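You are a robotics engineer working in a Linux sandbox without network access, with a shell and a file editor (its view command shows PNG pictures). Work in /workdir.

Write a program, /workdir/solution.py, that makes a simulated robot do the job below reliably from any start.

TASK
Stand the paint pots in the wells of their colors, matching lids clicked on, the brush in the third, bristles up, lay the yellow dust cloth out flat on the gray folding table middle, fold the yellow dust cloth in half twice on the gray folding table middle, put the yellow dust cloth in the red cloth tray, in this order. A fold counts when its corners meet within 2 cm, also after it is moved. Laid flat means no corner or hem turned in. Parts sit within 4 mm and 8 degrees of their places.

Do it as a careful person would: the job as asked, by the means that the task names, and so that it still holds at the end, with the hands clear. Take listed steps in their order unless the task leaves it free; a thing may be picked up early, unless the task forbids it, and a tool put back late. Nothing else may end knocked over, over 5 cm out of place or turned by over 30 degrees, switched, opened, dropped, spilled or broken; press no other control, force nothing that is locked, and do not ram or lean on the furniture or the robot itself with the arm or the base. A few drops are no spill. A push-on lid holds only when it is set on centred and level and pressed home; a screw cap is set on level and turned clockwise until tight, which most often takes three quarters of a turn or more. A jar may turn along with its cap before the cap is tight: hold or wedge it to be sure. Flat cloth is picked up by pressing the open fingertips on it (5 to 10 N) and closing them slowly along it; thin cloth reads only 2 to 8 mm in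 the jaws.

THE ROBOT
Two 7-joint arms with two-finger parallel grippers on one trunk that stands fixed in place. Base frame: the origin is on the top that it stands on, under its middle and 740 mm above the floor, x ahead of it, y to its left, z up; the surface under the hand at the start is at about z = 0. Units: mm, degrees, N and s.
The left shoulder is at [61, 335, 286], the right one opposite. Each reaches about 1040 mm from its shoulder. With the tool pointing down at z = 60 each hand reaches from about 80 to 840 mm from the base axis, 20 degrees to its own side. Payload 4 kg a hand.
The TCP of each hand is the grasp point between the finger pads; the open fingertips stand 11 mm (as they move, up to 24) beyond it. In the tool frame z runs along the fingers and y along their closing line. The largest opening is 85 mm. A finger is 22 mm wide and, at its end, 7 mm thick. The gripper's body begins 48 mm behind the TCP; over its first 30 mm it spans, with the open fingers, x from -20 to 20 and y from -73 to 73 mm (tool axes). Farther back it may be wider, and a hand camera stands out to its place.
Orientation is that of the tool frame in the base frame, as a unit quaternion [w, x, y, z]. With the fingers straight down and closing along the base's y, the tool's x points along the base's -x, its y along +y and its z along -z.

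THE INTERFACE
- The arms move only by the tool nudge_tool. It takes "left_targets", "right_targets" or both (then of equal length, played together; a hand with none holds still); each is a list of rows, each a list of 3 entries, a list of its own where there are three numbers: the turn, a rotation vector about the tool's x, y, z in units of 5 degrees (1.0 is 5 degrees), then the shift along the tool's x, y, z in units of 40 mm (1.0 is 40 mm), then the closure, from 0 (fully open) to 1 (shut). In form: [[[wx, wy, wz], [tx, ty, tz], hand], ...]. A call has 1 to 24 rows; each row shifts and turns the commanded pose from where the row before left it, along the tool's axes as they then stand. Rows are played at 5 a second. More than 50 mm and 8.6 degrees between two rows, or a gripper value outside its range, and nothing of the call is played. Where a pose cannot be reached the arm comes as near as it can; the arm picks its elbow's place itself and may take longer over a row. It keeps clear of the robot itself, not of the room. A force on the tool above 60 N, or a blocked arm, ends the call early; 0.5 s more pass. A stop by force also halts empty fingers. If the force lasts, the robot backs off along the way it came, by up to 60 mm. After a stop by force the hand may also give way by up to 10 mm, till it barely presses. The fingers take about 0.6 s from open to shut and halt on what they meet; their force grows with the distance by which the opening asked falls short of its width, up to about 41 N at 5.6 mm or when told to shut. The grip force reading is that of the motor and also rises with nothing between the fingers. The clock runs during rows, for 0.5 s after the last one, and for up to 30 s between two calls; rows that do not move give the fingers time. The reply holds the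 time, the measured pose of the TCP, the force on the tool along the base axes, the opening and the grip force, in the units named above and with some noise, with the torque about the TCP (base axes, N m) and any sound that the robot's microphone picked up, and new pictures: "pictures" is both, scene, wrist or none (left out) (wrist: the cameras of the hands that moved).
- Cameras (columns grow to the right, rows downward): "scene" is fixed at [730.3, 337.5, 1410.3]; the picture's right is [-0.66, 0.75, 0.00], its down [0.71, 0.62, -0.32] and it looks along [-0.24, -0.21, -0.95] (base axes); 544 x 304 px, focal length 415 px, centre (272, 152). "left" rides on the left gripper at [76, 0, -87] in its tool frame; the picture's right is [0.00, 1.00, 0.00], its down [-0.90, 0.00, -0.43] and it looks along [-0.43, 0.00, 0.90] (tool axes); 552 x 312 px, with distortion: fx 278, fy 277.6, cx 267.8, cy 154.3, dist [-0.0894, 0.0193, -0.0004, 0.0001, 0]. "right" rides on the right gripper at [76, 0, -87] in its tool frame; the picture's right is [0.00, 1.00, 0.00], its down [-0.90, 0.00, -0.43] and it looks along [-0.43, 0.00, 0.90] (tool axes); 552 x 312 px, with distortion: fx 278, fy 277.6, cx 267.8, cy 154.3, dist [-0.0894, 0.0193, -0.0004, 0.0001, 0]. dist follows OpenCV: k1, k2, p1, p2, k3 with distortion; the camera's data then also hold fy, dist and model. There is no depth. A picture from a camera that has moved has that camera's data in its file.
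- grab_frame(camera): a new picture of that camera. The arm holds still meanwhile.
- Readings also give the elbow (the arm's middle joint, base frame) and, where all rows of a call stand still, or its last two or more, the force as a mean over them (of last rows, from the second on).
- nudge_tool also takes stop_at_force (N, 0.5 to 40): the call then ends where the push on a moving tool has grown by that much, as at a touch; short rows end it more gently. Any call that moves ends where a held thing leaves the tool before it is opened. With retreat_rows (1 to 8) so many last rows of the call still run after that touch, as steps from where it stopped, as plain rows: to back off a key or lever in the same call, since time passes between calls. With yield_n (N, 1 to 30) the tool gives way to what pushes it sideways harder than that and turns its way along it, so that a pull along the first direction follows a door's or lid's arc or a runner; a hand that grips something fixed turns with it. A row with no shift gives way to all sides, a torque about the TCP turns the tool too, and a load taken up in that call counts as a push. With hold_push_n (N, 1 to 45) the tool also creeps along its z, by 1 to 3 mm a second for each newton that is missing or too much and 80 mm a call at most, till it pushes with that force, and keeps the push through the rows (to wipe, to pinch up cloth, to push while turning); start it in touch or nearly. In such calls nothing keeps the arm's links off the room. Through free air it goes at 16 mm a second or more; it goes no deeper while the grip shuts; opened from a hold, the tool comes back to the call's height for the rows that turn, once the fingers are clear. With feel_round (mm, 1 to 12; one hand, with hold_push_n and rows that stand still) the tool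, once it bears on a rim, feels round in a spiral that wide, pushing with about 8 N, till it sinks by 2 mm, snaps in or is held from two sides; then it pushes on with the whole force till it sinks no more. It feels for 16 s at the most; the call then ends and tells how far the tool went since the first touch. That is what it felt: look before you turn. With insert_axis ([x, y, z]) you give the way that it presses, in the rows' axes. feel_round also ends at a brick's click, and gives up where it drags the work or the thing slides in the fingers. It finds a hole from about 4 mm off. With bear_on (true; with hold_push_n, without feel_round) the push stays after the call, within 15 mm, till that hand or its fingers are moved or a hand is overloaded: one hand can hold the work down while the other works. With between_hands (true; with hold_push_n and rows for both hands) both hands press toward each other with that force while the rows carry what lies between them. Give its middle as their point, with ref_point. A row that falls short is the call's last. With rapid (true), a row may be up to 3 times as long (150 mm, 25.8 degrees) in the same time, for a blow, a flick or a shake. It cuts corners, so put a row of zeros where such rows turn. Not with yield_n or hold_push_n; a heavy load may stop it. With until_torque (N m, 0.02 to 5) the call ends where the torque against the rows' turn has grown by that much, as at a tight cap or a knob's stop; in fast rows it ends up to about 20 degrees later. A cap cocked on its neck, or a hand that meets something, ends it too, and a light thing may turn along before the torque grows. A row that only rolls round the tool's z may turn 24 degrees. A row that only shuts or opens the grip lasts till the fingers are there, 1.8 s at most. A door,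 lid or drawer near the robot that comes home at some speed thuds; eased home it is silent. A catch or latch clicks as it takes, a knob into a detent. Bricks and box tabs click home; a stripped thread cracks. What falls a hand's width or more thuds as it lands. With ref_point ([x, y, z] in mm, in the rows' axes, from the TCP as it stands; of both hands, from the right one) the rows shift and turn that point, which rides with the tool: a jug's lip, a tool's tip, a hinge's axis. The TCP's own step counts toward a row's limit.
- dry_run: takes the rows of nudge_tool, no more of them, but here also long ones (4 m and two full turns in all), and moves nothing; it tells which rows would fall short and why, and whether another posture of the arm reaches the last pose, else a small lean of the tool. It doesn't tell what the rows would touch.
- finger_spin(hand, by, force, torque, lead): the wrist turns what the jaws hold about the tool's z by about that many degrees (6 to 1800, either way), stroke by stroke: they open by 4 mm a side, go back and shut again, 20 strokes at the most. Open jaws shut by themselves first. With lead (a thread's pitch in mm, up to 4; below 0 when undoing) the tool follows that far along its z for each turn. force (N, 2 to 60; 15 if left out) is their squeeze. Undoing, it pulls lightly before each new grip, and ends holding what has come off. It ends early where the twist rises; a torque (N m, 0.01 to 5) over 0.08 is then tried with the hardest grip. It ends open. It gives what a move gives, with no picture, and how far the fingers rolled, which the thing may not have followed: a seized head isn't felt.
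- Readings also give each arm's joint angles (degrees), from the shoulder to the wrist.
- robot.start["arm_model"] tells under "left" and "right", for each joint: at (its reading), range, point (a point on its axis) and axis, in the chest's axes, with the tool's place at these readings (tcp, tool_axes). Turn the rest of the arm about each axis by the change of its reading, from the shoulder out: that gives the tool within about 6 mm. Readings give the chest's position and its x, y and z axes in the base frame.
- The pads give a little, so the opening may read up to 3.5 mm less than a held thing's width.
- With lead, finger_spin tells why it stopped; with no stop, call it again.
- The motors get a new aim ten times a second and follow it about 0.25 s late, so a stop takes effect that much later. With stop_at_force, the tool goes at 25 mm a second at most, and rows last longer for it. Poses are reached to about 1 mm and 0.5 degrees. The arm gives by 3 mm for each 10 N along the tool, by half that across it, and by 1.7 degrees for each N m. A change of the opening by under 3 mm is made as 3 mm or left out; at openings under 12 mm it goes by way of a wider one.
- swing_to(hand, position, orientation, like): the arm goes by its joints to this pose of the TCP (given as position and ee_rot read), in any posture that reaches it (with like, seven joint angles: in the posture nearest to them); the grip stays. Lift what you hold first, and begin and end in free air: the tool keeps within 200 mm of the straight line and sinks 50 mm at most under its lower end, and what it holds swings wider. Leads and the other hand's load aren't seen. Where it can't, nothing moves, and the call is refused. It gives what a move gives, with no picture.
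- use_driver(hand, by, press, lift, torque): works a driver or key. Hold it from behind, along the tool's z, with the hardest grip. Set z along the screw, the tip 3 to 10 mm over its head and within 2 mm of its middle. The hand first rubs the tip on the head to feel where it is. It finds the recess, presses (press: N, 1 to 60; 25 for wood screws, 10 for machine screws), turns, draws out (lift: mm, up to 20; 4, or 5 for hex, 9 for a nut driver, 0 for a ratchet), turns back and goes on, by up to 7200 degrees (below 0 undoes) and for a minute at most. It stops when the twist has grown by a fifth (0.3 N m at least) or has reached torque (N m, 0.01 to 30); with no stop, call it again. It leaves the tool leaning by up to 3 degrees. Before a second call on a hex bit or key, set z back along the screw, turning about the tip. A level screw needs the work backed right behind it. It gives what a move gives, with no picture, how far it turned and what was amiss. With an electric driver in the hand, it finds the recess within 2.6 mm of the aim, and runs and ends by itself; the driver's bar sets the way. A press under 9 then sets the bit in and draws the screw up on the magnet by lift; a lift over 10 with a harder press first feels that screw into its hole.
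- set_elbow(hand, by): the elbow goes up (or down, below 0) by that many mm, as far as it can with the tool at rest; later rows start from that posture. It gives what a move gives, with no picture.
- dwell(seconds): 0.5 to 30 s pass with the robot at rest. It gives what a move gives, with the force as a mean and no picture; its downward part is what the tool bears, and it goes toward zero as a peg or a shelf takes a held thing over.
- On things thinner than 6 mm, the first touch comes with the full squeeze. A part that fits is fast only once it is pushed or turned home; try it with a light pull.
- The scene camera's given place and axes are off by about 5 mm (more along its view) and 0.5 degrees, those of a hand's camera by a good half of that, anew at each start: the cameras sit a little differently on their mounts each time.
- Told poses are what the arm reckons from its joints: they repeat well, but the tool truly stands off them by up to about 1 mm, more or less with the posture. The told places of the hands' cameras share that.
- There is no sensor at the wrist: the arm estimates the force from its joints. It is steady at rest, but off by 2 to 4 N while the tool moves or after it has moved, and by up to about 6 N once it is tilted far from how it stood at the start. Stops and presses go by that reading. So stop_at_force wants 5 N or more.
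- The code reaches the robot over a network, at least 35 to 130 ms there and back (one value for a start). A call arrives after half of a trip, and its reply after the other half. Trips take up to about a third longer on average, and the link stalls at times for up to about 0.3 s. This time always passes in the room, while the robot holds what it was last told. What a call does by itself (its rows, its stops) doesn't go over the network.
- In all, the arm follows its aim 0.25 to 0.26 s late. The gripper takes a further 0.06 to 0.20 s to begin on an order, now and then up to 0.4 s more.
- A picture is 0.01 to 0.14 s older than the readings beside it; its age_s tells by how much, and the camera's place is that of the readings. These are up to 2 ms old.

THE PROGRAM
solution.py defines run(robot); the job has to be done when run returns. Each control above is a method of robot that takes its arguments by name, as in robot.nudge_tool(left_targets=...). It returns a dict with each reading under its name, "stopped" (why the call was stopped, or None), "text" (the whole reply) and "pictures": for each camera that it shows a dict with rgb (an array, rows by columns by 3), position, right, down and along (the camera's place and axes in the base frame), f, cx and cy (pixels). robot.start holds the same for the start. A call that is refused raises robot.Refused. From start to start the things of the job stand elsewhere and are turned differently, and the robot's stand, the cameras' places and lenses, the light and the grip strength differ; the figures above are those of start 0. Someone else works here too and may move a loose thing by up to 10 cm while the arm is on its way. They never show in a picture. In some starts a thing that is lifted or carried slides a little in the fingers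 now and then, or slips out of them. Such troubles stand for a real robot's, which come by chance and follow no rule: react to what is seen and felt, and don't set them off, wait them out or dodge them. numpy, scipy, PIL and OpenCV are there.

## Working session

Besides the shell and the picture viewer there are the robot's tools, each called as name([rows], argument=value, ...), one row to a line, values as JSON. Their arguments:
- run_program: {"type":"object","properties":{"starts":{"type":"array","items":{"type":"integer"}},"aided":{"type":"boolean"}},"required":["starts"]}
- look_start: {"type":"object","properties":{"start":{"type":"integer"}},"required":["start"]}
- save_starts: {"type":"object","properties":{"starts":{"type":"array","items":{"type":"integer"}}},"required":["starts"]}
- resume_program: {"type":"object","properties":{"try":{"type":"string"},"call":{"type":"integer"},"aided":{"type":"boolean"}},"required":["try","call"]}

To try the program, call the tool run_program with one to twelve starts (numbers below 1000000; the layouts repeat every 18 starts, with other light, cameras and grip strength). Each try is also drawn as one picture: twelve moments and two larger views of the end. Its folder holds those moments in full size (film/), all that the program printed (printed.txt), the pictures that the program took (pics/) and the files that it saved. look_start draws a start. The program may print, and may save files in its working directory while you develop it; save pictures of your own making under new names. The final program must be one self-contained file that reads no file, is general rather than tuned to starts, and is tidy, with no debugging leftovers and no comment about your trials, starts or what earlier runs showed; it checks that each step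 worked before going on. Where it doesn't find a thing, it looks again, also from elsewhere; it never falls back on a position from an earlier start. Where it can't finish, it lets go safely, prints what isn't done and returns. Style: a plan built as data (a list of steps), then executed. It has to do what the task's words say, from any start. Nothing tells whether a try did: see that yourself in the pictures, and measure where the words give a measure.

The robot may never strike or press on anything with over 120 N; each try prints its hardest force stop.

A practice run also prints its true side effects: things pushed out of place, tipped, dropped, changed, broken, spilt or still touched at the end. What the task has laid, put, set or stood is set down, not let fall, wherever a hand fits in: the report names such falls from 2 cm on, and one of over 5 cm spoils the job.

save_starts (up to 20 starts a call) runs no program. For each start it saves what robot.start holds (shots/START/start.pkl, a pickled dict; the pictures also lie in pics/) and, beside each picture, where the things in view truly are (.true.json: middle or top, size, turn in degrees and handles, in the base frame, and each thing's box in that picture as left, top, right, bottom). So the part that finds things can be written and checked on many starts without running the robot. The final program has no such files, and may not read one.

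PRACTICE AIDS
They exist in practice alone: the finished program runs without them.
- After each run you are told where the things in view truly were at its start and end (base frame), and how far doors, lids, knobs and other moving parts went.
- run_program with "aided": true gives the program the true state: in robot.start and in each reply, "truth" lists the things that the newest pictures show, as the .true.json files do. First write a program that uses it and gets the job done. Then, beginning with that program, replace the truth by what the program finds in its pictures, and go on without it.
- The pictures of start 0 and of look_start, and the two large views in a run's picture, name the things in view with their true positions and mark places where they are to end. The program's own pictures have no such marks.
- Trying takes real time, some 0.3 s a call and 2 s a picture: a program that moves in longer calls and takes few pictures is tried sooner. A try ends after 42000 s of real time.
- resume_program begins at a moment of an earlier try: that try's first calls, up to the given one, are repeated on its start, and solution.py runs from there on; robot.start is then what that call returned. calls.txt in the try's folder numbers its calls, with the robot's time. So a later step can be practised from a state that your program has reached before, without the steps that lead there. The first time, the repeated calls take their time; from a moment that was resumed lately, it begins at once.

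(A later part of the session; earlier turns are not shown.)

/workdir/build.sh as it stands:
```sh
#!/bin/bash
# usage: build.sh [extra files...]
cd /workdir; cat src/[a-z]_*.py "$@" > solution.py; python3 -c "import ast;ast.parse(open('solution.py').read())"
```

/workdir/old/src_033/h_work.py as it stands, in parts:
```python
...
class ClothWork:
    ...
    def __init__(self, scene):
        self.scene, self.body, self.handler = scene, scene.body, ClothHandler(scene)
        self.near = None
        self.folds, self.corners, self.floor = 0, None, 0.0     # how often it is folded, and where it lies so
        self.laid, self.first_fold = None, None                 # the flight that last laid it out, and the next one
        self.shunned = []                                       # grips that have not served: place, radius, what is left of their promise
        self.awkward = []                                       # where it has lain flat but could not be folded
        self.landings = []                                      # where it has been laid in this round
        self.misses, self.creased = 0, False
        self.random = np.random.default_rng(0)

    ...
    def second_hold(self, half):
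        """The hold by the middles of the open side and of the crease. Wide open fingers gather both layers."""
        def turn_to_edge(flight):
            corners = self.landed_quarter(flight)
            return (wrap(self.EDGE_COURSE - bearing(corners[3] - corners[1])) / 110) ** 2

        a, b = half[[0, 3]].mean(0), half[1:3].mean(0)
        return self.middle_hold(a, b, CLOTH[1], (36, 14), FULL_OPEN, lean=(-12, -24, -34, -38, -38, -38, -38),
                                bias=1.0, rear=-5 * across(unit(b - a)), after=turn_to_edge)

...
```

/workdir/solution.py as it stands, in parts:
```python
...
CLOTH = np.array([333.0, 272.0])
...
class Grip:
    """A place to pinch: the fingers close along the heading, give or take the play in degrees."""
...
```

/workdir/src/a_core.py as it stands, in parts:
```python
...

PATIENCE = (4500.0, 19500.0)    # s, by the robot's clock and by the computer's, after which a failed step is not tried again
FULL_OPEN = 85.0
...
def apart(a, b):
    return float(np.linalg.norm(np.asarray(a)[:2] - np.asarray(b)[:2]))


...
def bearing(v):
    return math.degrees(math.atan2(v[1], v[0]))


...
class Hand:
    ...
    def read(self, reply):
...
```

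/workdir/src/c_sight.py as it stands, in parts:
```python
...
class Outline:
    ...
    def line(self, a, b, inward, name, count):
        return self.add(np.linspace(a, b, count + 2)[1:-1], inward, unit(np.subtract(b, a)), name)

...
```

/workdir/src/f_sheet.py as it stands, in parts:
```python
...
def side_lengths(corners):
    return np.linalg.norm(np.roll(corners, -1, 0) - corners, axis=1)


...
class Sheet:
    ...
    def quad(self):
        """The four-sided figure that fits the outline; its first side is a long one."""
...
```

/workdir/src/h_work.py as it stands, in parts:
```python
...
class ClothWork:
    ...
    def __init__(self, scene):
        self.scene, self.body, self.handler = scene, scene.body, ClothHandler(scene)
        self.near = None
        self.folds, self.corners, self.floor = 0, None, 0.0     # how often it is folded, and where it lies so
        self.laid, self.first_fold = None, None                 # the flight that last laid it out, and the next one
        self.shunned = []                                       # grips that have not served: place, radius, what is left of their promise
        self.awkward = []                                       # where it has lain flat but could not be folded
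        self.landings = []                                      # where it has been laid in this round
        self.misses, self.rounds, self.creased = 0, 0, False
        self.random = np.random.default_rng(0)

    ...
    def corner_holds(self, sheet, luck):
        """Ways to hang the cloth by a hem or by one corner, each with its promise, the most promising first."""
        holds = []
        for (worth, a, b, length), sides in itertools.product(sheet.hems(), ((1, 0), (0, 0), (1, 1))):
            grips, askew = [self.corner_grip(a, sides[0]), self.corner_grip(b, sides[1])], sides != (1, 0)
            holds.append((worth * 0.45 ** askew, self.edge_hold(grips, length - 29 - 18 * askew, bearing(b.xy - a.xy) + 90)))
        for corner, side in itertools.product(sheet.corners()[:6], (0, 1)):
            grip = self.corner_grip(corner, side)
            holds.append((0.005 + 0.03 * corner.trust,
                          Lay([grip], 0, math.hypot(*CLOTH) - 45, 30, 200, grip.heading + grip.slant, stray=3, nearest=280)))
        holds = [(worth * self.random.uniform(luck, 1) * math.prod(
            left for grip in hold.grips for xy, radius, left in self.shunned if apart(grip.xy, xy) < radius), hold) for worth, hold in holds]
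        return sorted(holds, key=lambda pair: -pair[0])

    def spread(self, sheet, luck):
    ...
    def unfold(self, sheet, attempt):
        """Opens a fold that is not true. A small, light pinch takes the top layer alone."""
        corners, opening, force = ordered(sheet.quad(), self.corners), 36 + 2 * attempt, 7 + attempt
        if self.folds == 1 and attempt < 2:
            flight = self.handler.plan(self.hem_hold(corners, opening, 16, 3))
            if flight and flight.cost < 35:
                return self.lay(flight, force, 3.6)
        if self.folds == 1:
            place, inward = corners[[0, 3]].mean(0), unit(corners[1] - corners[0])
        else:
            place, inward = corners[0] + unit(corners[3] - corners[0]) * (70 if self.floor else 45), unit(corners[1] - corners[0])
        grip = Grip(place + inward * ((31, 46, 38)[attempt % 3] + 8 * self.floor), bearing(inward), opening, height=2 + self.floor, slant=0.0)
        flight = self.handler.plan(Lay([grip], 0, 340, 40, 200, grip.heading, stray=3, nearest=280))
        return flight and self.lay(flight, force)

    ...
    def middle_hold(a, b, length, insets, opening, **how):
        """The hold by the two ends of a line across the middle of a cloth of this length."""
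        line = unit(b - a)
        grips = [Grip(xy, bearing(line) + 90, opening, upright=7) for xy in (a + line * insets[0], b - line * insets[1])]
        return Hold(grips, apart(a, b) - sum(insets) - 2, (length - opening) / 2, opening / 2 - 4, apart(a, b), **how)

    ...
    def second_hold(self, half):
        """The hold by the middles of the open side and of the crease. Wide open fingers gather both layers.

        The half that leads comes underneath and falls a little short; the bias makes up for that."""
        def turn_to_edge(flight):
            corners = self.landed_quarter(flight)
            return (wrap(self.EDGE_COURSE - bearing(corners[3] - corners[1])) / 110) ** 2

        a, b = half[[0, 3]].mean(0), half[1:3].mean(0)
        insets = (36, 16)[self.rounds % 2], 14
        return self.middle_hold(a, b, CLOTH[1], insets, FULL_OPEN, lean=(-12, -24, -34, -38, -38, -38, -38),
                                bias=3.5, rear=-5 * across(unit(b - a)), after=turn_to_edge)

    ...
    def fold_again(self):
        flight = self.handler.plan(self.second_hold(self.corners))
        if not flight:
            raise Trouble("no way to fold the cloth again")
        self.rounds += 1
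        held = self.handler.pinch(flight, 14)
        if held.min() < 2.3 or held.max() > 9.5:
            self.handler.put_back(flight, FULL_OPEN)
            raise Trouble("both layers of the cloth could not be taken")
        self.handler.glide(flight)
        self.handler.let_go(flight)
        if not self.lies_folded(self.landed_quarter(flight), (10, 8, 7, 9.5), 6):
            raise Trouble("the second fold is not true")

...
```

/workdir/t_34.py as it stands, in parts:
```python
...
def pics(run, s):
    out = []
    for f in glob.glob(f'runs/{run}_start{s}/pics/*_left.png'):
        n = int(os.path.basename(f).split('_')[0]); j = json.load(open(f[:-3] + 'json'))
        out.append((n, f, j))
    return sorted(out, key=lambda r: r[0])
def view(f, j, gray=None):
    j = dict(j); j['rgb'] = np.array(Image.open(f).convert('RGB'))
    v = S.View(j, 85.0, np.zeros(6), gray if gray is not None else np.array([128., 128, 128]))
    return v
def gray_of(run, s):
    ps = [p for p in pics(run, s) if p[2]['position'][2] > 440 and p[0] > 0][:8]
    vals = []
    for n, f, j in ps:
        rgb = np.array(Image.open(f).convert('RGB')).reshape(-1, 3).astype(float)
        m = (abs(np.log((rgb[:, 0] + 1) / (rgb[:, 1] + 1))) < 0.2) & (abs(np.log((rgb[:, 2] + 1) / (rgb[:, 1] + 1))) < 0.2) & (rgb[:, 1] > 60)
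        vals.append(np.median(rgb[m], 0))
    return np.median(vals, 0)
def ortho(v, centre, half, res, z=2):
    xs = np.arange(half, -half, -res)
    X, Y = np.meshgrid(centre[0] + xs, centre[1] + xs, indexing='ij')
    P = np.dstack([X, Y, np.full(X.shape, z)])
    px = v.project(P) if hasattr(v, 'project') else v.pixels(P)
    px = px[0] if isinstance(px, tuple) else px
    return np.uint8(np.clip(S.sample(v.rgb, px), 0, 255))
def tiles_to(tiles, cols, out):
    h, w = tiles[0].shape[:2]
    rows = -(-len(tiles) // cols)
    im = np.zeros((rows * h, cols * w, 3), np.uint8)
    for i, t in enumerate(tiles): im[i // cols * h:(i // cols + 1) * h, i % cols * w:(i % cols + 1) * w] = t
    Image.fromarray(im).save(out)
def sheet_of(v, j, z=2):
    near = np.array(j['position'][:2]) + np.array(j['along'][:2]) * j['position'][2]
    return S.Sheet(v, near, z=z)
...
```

View /workdir/v/b.png

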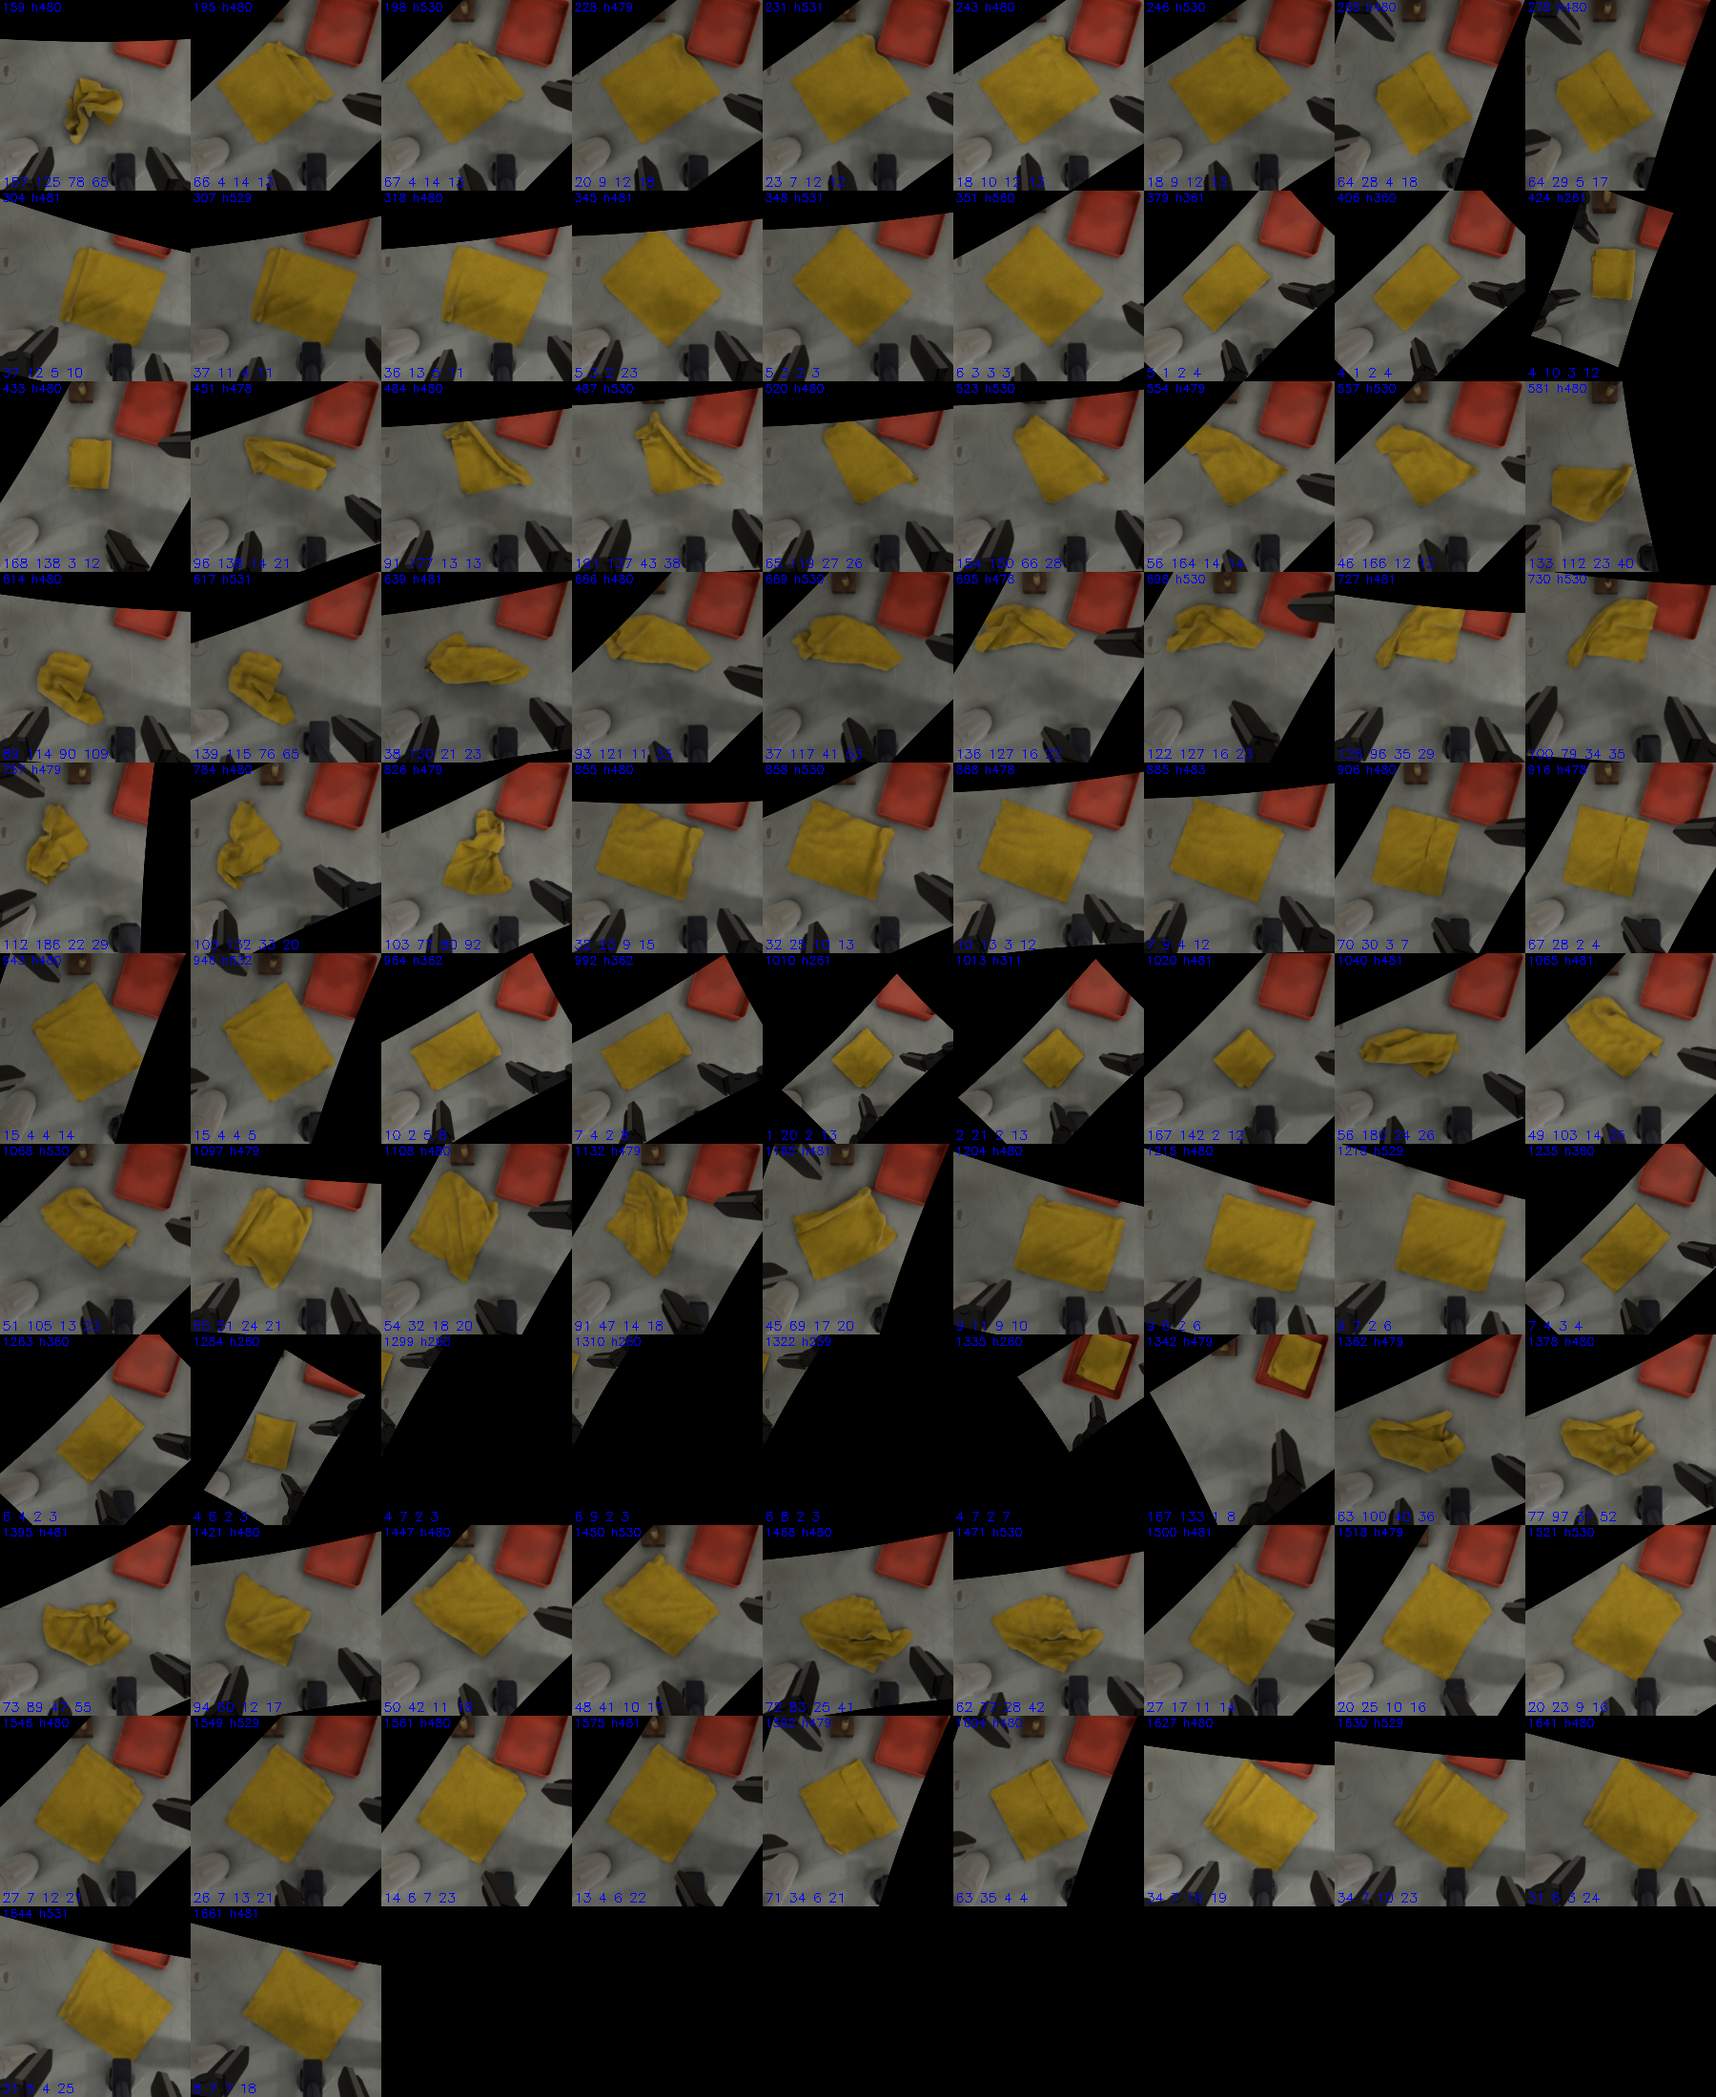

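View /workdir/v/c.png

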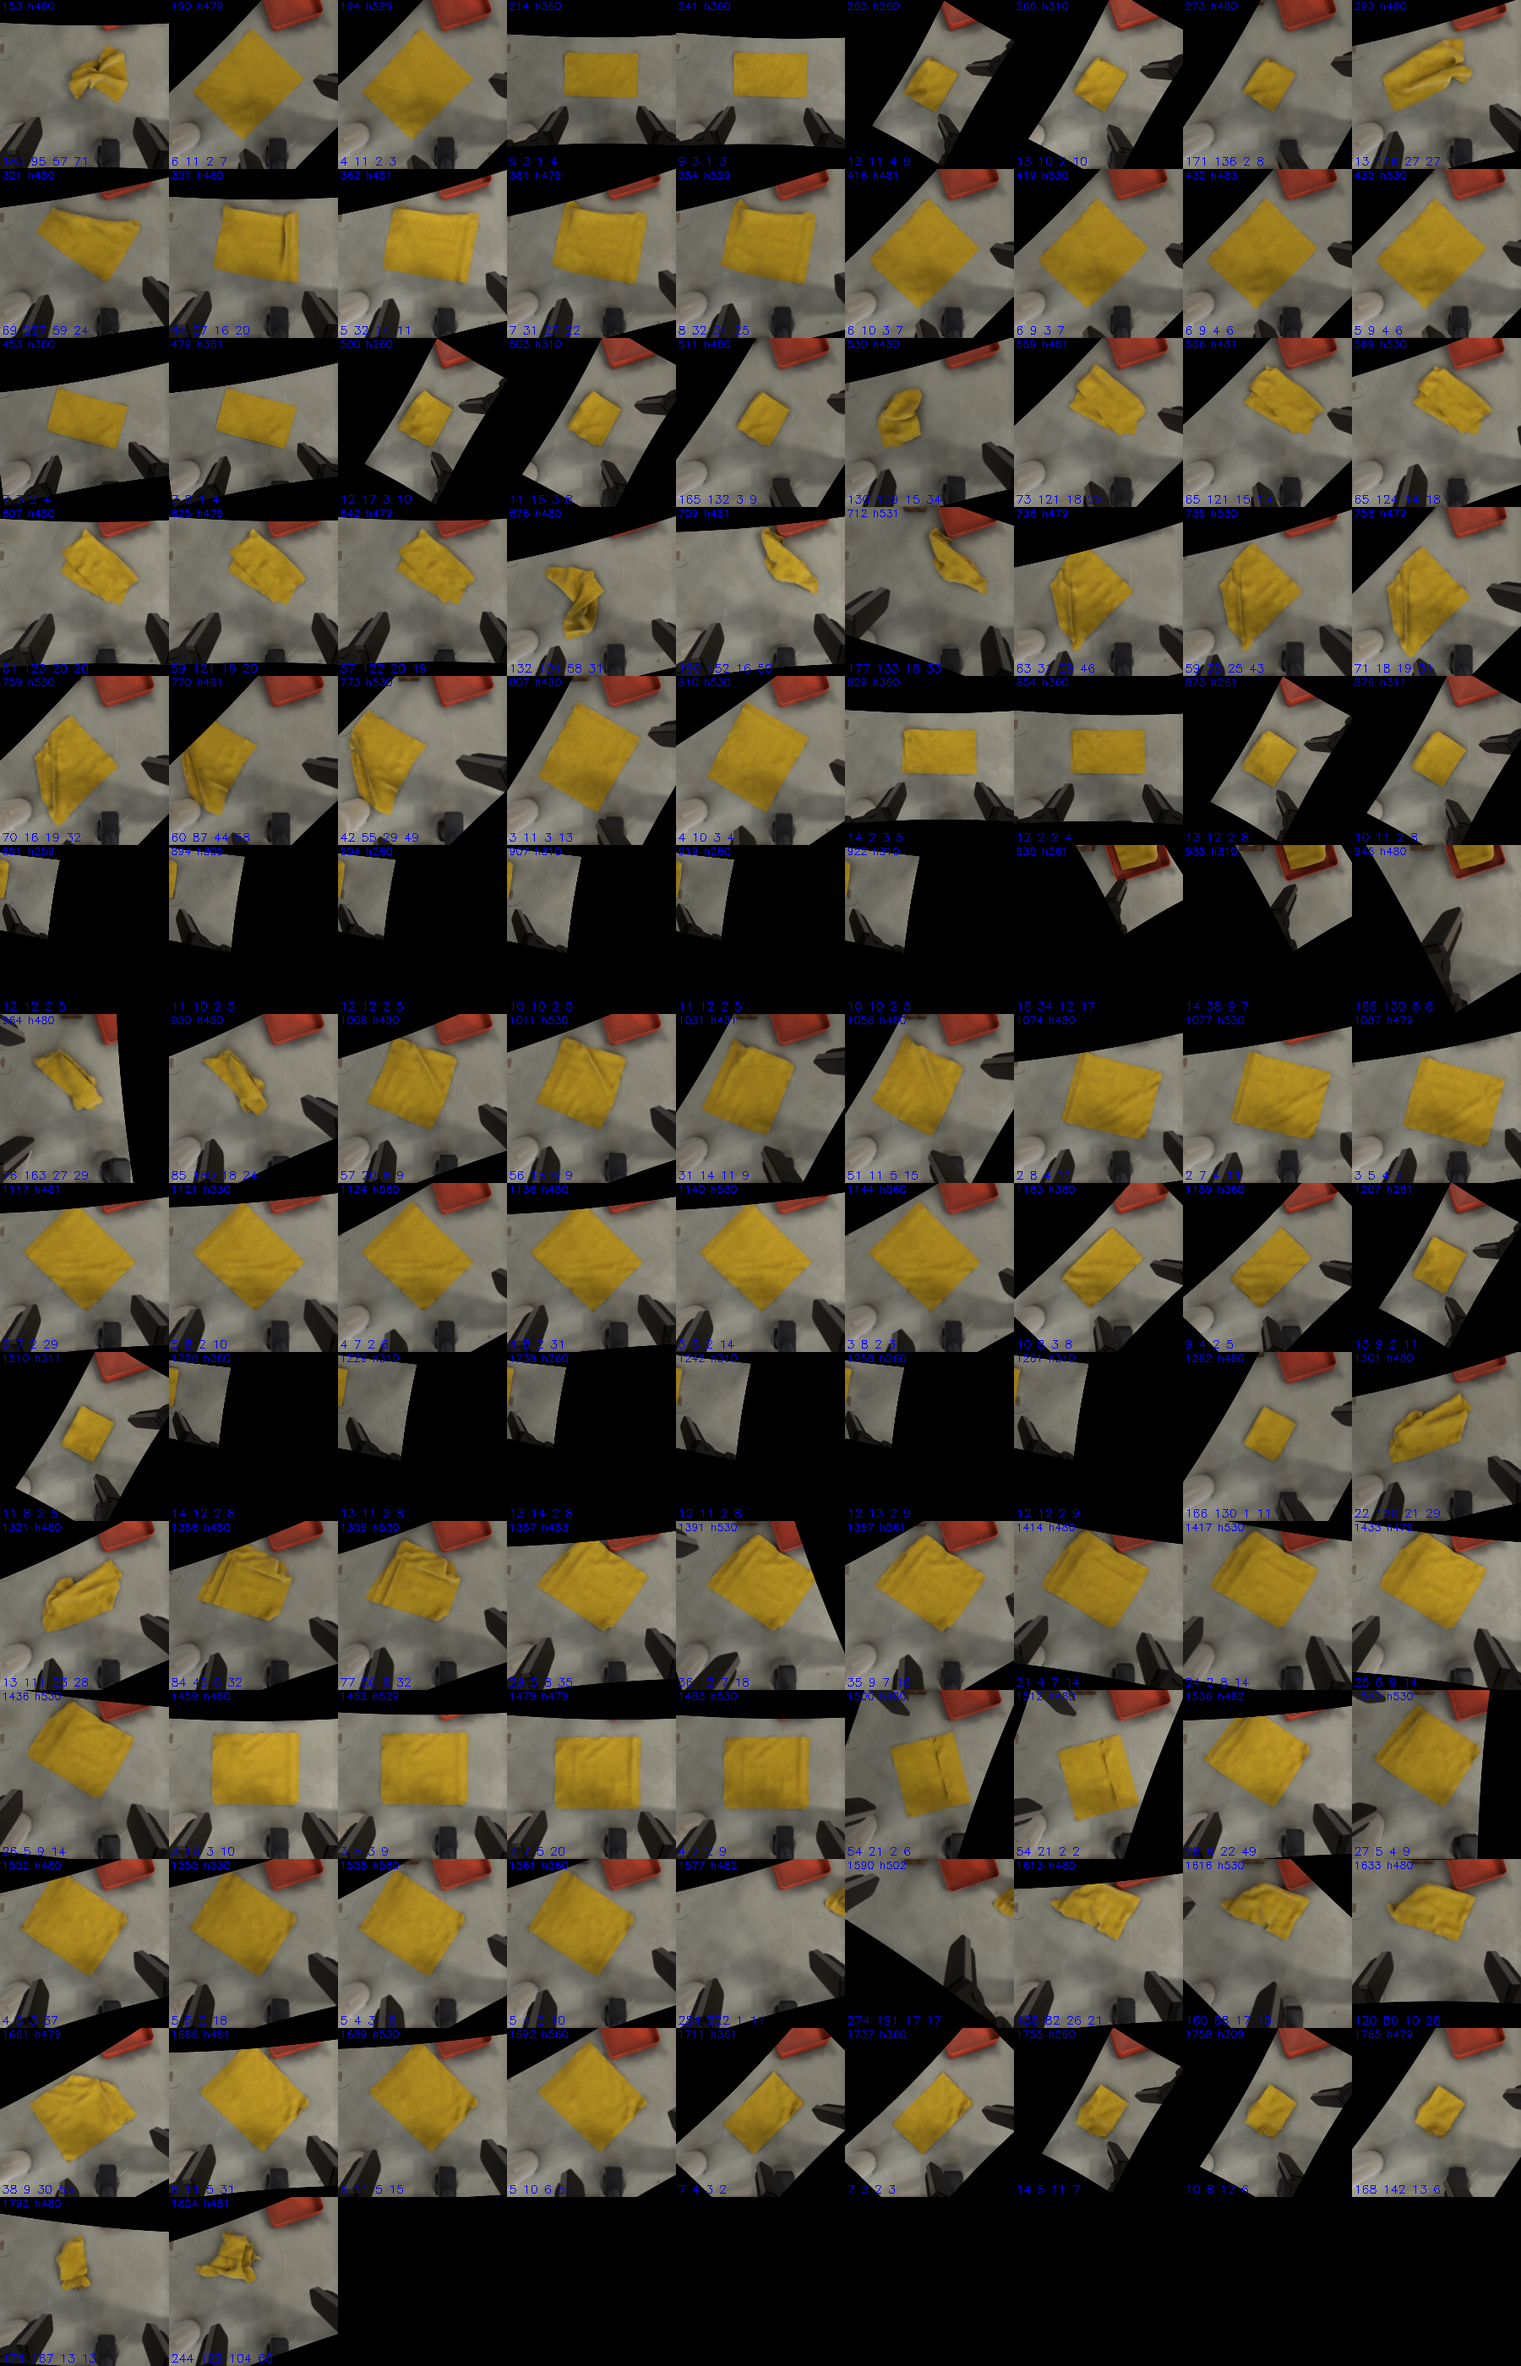

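```bash
cd /workdir; cat > t_36.py <<'E'
from t_34 import *
run = '034'
mid = {300:100,301:50,302:100,303:150,304:100,305:100,306:100,307:100,309:50}
tiles = []
for s in mid:
    g = gray_of(run, s); ps = pics(run, s); ed = []
    for n, f, j in ps:
        h = j['position'][2]
        if n < 140 or not 250 < h < 270 or j['position'][1] < 330: continue
        ed.append((n, f, j))
    keep = ed if s == 300 else ed[-1:]
    for n, f, j in keep:
        v = view(f, j, g); c = (400, mid[s] + 450 - 60)
        im = ortho(v, c, 135, 0.92, 3).astype(float)
        im = np.uint8(np.clip(im * 190 / np.percentile(im[..., 0], 90), 0, 255)).copy()
        sh = sheet_of(v, j, 3); q = sh.quad()
        for y, col in ((mid[s] + 450, (0, 0, 255)), (mid[s] + 484, (0, 200, 0))):
            x = int((c[1] + 135 - y) / 0.92); cv2.line(im, (x, 0), (x, 300), col, 1)
        cv2.putText(im, f'{s} #{n} ({len(ed)})', (2, 14), 0, 0.5, (255, 0, 0), 1)
        cv2.putText(im, ' '.join(f'{x:.0f}' for x in S.side_lengths(q)), (2, 288), 0, 0.5, (255, 0, 0), 1)
        tiles.append(im)
tiles_to(tiles, 5, 'v/e.png')
E
python3 t_36.py; sed -n '/def calibrat/,/^    def /p' src/d_things.py | head -60; grep -n "mount" src/*.py | grep -v "^src/x\|^src/dev" | cut -c1-170
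```

```text
    def calibrate(self, views):
        """How the camera truly sits on the hand, from pictures of the holder from several sides; and the miss in mm."""
        records = []
        for view in views:
            if self.find(view):
                outline = self.outline(view, self.place)
                place, _ = fit_outline(view, outline, self.place, np.diag([3.0, 3, 4, 1, 1, 1]), (4, 2))
                records.append((view, outline, *find_edges(view, outline, place, 2)))
        spreads = np.r_[[0.3] * 3, [2.5] * 3, [50.0] * 3, 0.5, [0.4, 0.4, 0.4, 0.05, 0.05, 0.05] * len(records)]

        def misses(trial):
            values, parts = trial * spreads, []
            for i, (view, outline, found, normals, weight) in enumerate(records):
                view.mount(values[:6])
                place = self.place + level(values[6:8], values[9], values[8]) + values[10 + 6 * i:16 + 6 * i]
                miss = ((view.pixels(outline.placed(place)[0]) - found) * normals).sum(1)
                parts.append(np.arcsinh(miss / 0.3) * weight * 0.4)
            return np.concatenate([trial, *parts])

        best = optimize.least_squares(misses, np.zeros(len(spreads)), max_nfev=12).x * spreads
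        return best[:6], float(abs(best[10:]).max()) if len(records) > 2 else math.inf


class Part:
    """A round thing that stands on its end. Its place is that of the middle of its underside.

    Rings and walls are its edges, patches the colours that it shows standing, stripes those that it shows lying."""
    WIDTH, HEIGHT, GRIP, SQUEEZE = 0.0, 0.0, 0.0, 4.5       # the fingertips take it GRIP above its underside
    RINGS, WALLS, PATCHES, STRIPES, LEAST_MATCH = (), (), (), (), 0.6

    def __init__(self, name, colour):
src/c_sight.py:33:    """A picture of a hand's camera. The mount is how the camera is truly turned (degrees) and shifted."""
src/c_sight.py:35:    def __init__(self, picture, opening, mount, gray):
src/c_sight.py:42:        self.mount(mount)
src/c_sight.py:46:    def mount(self, mount):
src/c_sight.py:47:        self.axes = self.told_axes @ Rotation.from_rotvec(mount[:3], degrees=True).as_matrix()
src/c_sight.py:48:        self.place = self.told_place + self.told_axes @ mount[3:]
src/c_sight.py:164:    amounts = np.zeros(len(moves))
src/c_sight.py:166:        found, normals, weight = find_edges(view, outline, place + amounts @ moves, reach)
src/c_sight.py:172:            miss = misses(amounts)
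src/c_sight.py:173:            slopes = np.array([(misses(amounts + step) - miss) / 0.01 for step in np.eye(len(moves)) * 0.01])
src/c_sight.py:175:            amounts = amounts - np.linalg.solve(pull @ slopes.T + np.eye(len(moves)), pull @ miss + amounts)
src/c_sight.py:176:    best = place + amounts @ moves
src/c_sight.py:178:    return best, float((weight * (abs(misses(amounts)) < 1.0)).sum() / max(seen.sum(), len(seen) / 3))
src/d_things.py:140:                view.mount(values[:6])
src/e_parts.py:16:        self.mount, self.gray = np.zeros(6), None
src/e_parts.py:31:        view = View(picture, hand.opening, self.mount * (hand is self.hand), np.ones(3) if self.gray is None else self.gray)
src/e_parts.py:101:                    view.mount(self.mount)
src/e_parts.py:118:        mount, miss = self.holder.calibrate(views)
src/e_parts.py:120:            self.mount = mount
src/e_parts.py:121:            views[-1].mount(mount)
```

View /workdir/v/e.png

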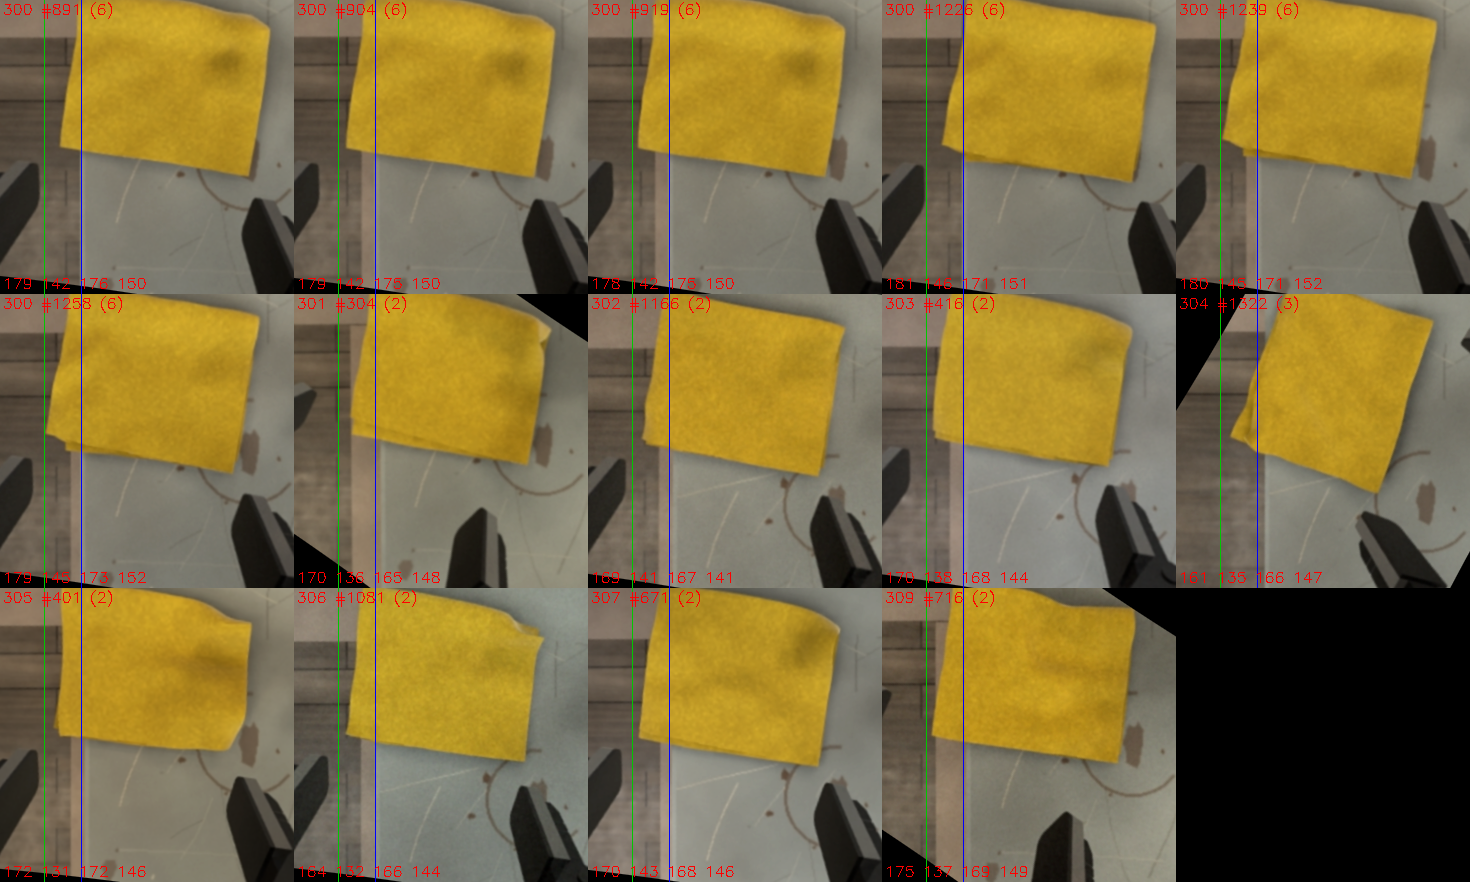

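```bash
cd /workdir; python3 - <<'E'
import re
p='src/h_work.py'; s=open(p).read()
s=s.replace("        insets = (36, 16)[self.rounds % 2], 14\n        return self.middle_hold(a, b, CLOTH[1], insets, FULL_OPEN,","        return self.middle_hold(a, b, CLOTH[1], (36, 14), FULL_OPEN,")
s=s.replace("        self.rounds += 1\n","")
s=s.replace("self.misses, self.rounds, self.creased = 0, 0, False","self.misses, self.creased = 0, False")
s=s.replace("""        holds = [(worth * self.random.uniform(luck, 1) * math.prod(
            left for grip in hold.grips for xy, radius, left in self.shunned if apart(grip.xy, xy) < radius), hold) for worth, hold in holds]
        return sorted(holds, key=lambda pair: -pair[0])
""","""        holds = [(worth * self.random.uniform(luck, 1) * self.favour(hold), hold) for worth, hold in holds]
        return sorted(holds, key=lambda pair: -pair[0])

    def favour(self, hold):
        \"\"\"What is left of a hold's promise where grips like its own have not served.\"\"\"
        return math.prod(left for grip in hold.grips for xy, radius, left in self.shunned if apart(grip.xy, xy) < radius)
""")
s=s.replace("""        grip = Grip(place + inward * ((31, 46, 38)[attempt % 3] + 8 * self.floor), bearing(inward), opening, height=2 + self.floor, slant=0.0)
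""","""        depth = (31, 46, 38)[attempt % 3] + 8 * self.floor
        grip = Grip(place + inward * depth, bearing(inward), opening, height=2 + self.floor, slant=0.0)
""")
open(p,'w').write(s)
p='src/a_core.py'; s=open(p).read()
s=s.replace("PATIENCE = (4500.0, 19500.0)    #","PATIENCE = (8000.0, 8000.0)     #")
open(p,'w').write(s)
E
./build.sh; diff old/solution_034.py solution.py; awk 'length>140' solution.py | wc -l; grep -n "rounds" solution.py; python3 -m pyflakes solution.py 2>&1 | head; (timeout 200 python3 t_fake.py 4 2>&1 | tail -4 | cut -c1-200) & (timeout 200 python3 t_fake.py 9 2>&1 | tail -4 | cut -c1-200); wait
```

```text
14c14
< PATIENCE = (4500.0, 19500.0)    # s, by the robot's clock and by the computer's, after which a failed step is not tried again
---
> PATIENCE = (8000.0, 8000.0)     # s, by the robot's clock and by the computer's, after which a failed step is not tried again
2299c2299
<         self.misses, self.rounds, self.creased = 0, 0, False
---
>         self.misses, self.creased = 0, False
2370,2371c2370
<         holds = [(worth * self.random.uniform(luck, 1) * math.prod(
<             left for grip in hold.grips for xy, radius, left in self.shunned if apart(grip.xy, xy) < radius), hold) for worth, hold in holds]
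---
>         holds = [(worth * self.random.uniform(luck, 1) * self.favour(hold), hold) for worth, hold in holds]
2373a2373,2376
>     def favour(self, hold):
>         """What is left of a hold's promise where grips like its own have not served."""
>         return math.prod(left for grip in hold.grips for xy, radius, left in self.shunned if apart(grip.xy, xy) < radius)
> 
2416c2419,2420
<         grip = Grip(place + inward * ((31, 46, 38)[attempt % 3] + 8 * self.floor), bearing(inward), opening, height=2 + self.floor, slant=0.0)
---
>         depth = (31, 46, 38)[attempt % 3] + 8 * self.floor
>         grip = Grip(place + inward * depth, bearing(inward), opening, height=2 + self.floor, slant=0.0)
2534,2535c2538
<         insets = (36, 16)[self.rounds % 2], 14
<         return self.middle_hold(a, b, CLOTH[1], insets, FULL_OPEN, lean=(-12, -24, -34, -38, -38, -38, -38),
---
>         return self.middle_hold(a, b, CLOTH[1], (36, 14), FULL_OPEN, lean=(-12, -24, -34, -38, -38, -38, -38),
2579d2581
<         self.rounds += 1
0
155:    def follow(self, q, poses, rounds=3):
158:        for left in range(rounds, -1, -1):
541:    def polish(self, ways, stiffness, rounds=5, count=36):
551:        for _ in range(rounds):
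python3.13: No module named pyflakes
9  [150  50] 238 s | 2c s243 2@32 3@33: 21 at [250  20] c-90 o0.14 8s | fold: 9 at [230  80] c-15 o0.00 7s | fold: 3 at [230  50] c45 o0.00 4s | tray:2
4  [200 150] 335 s | 2c s191 2@34 3@72: 12 at [250 120] c-45 o0.06 6s | fold: 17 at [210 120] c-60 o0.00 13s | 2c s239: 18 at [290  60] c90 o0.26 7s | turn_over True 70s | fold: 16 at [260 120] c-90 o
```

```bash
cd /workdir; sed -i 's/^PATIENCE = (8000.0, 8000.0) /PATIENCE = (8000.0, 8400.0) /' src/a_core.py; ./build.sh; grep -n "^PATIENCE" solution.py; python3 -c "import solution"; cp solution.py old/solution_035.py; cp -r src old/src_035
```

```text
14:PATIENCE = (8000.0, 8400.0)     # s, by the robot's clock and by the computer's, after which a failed step is not tried again
```

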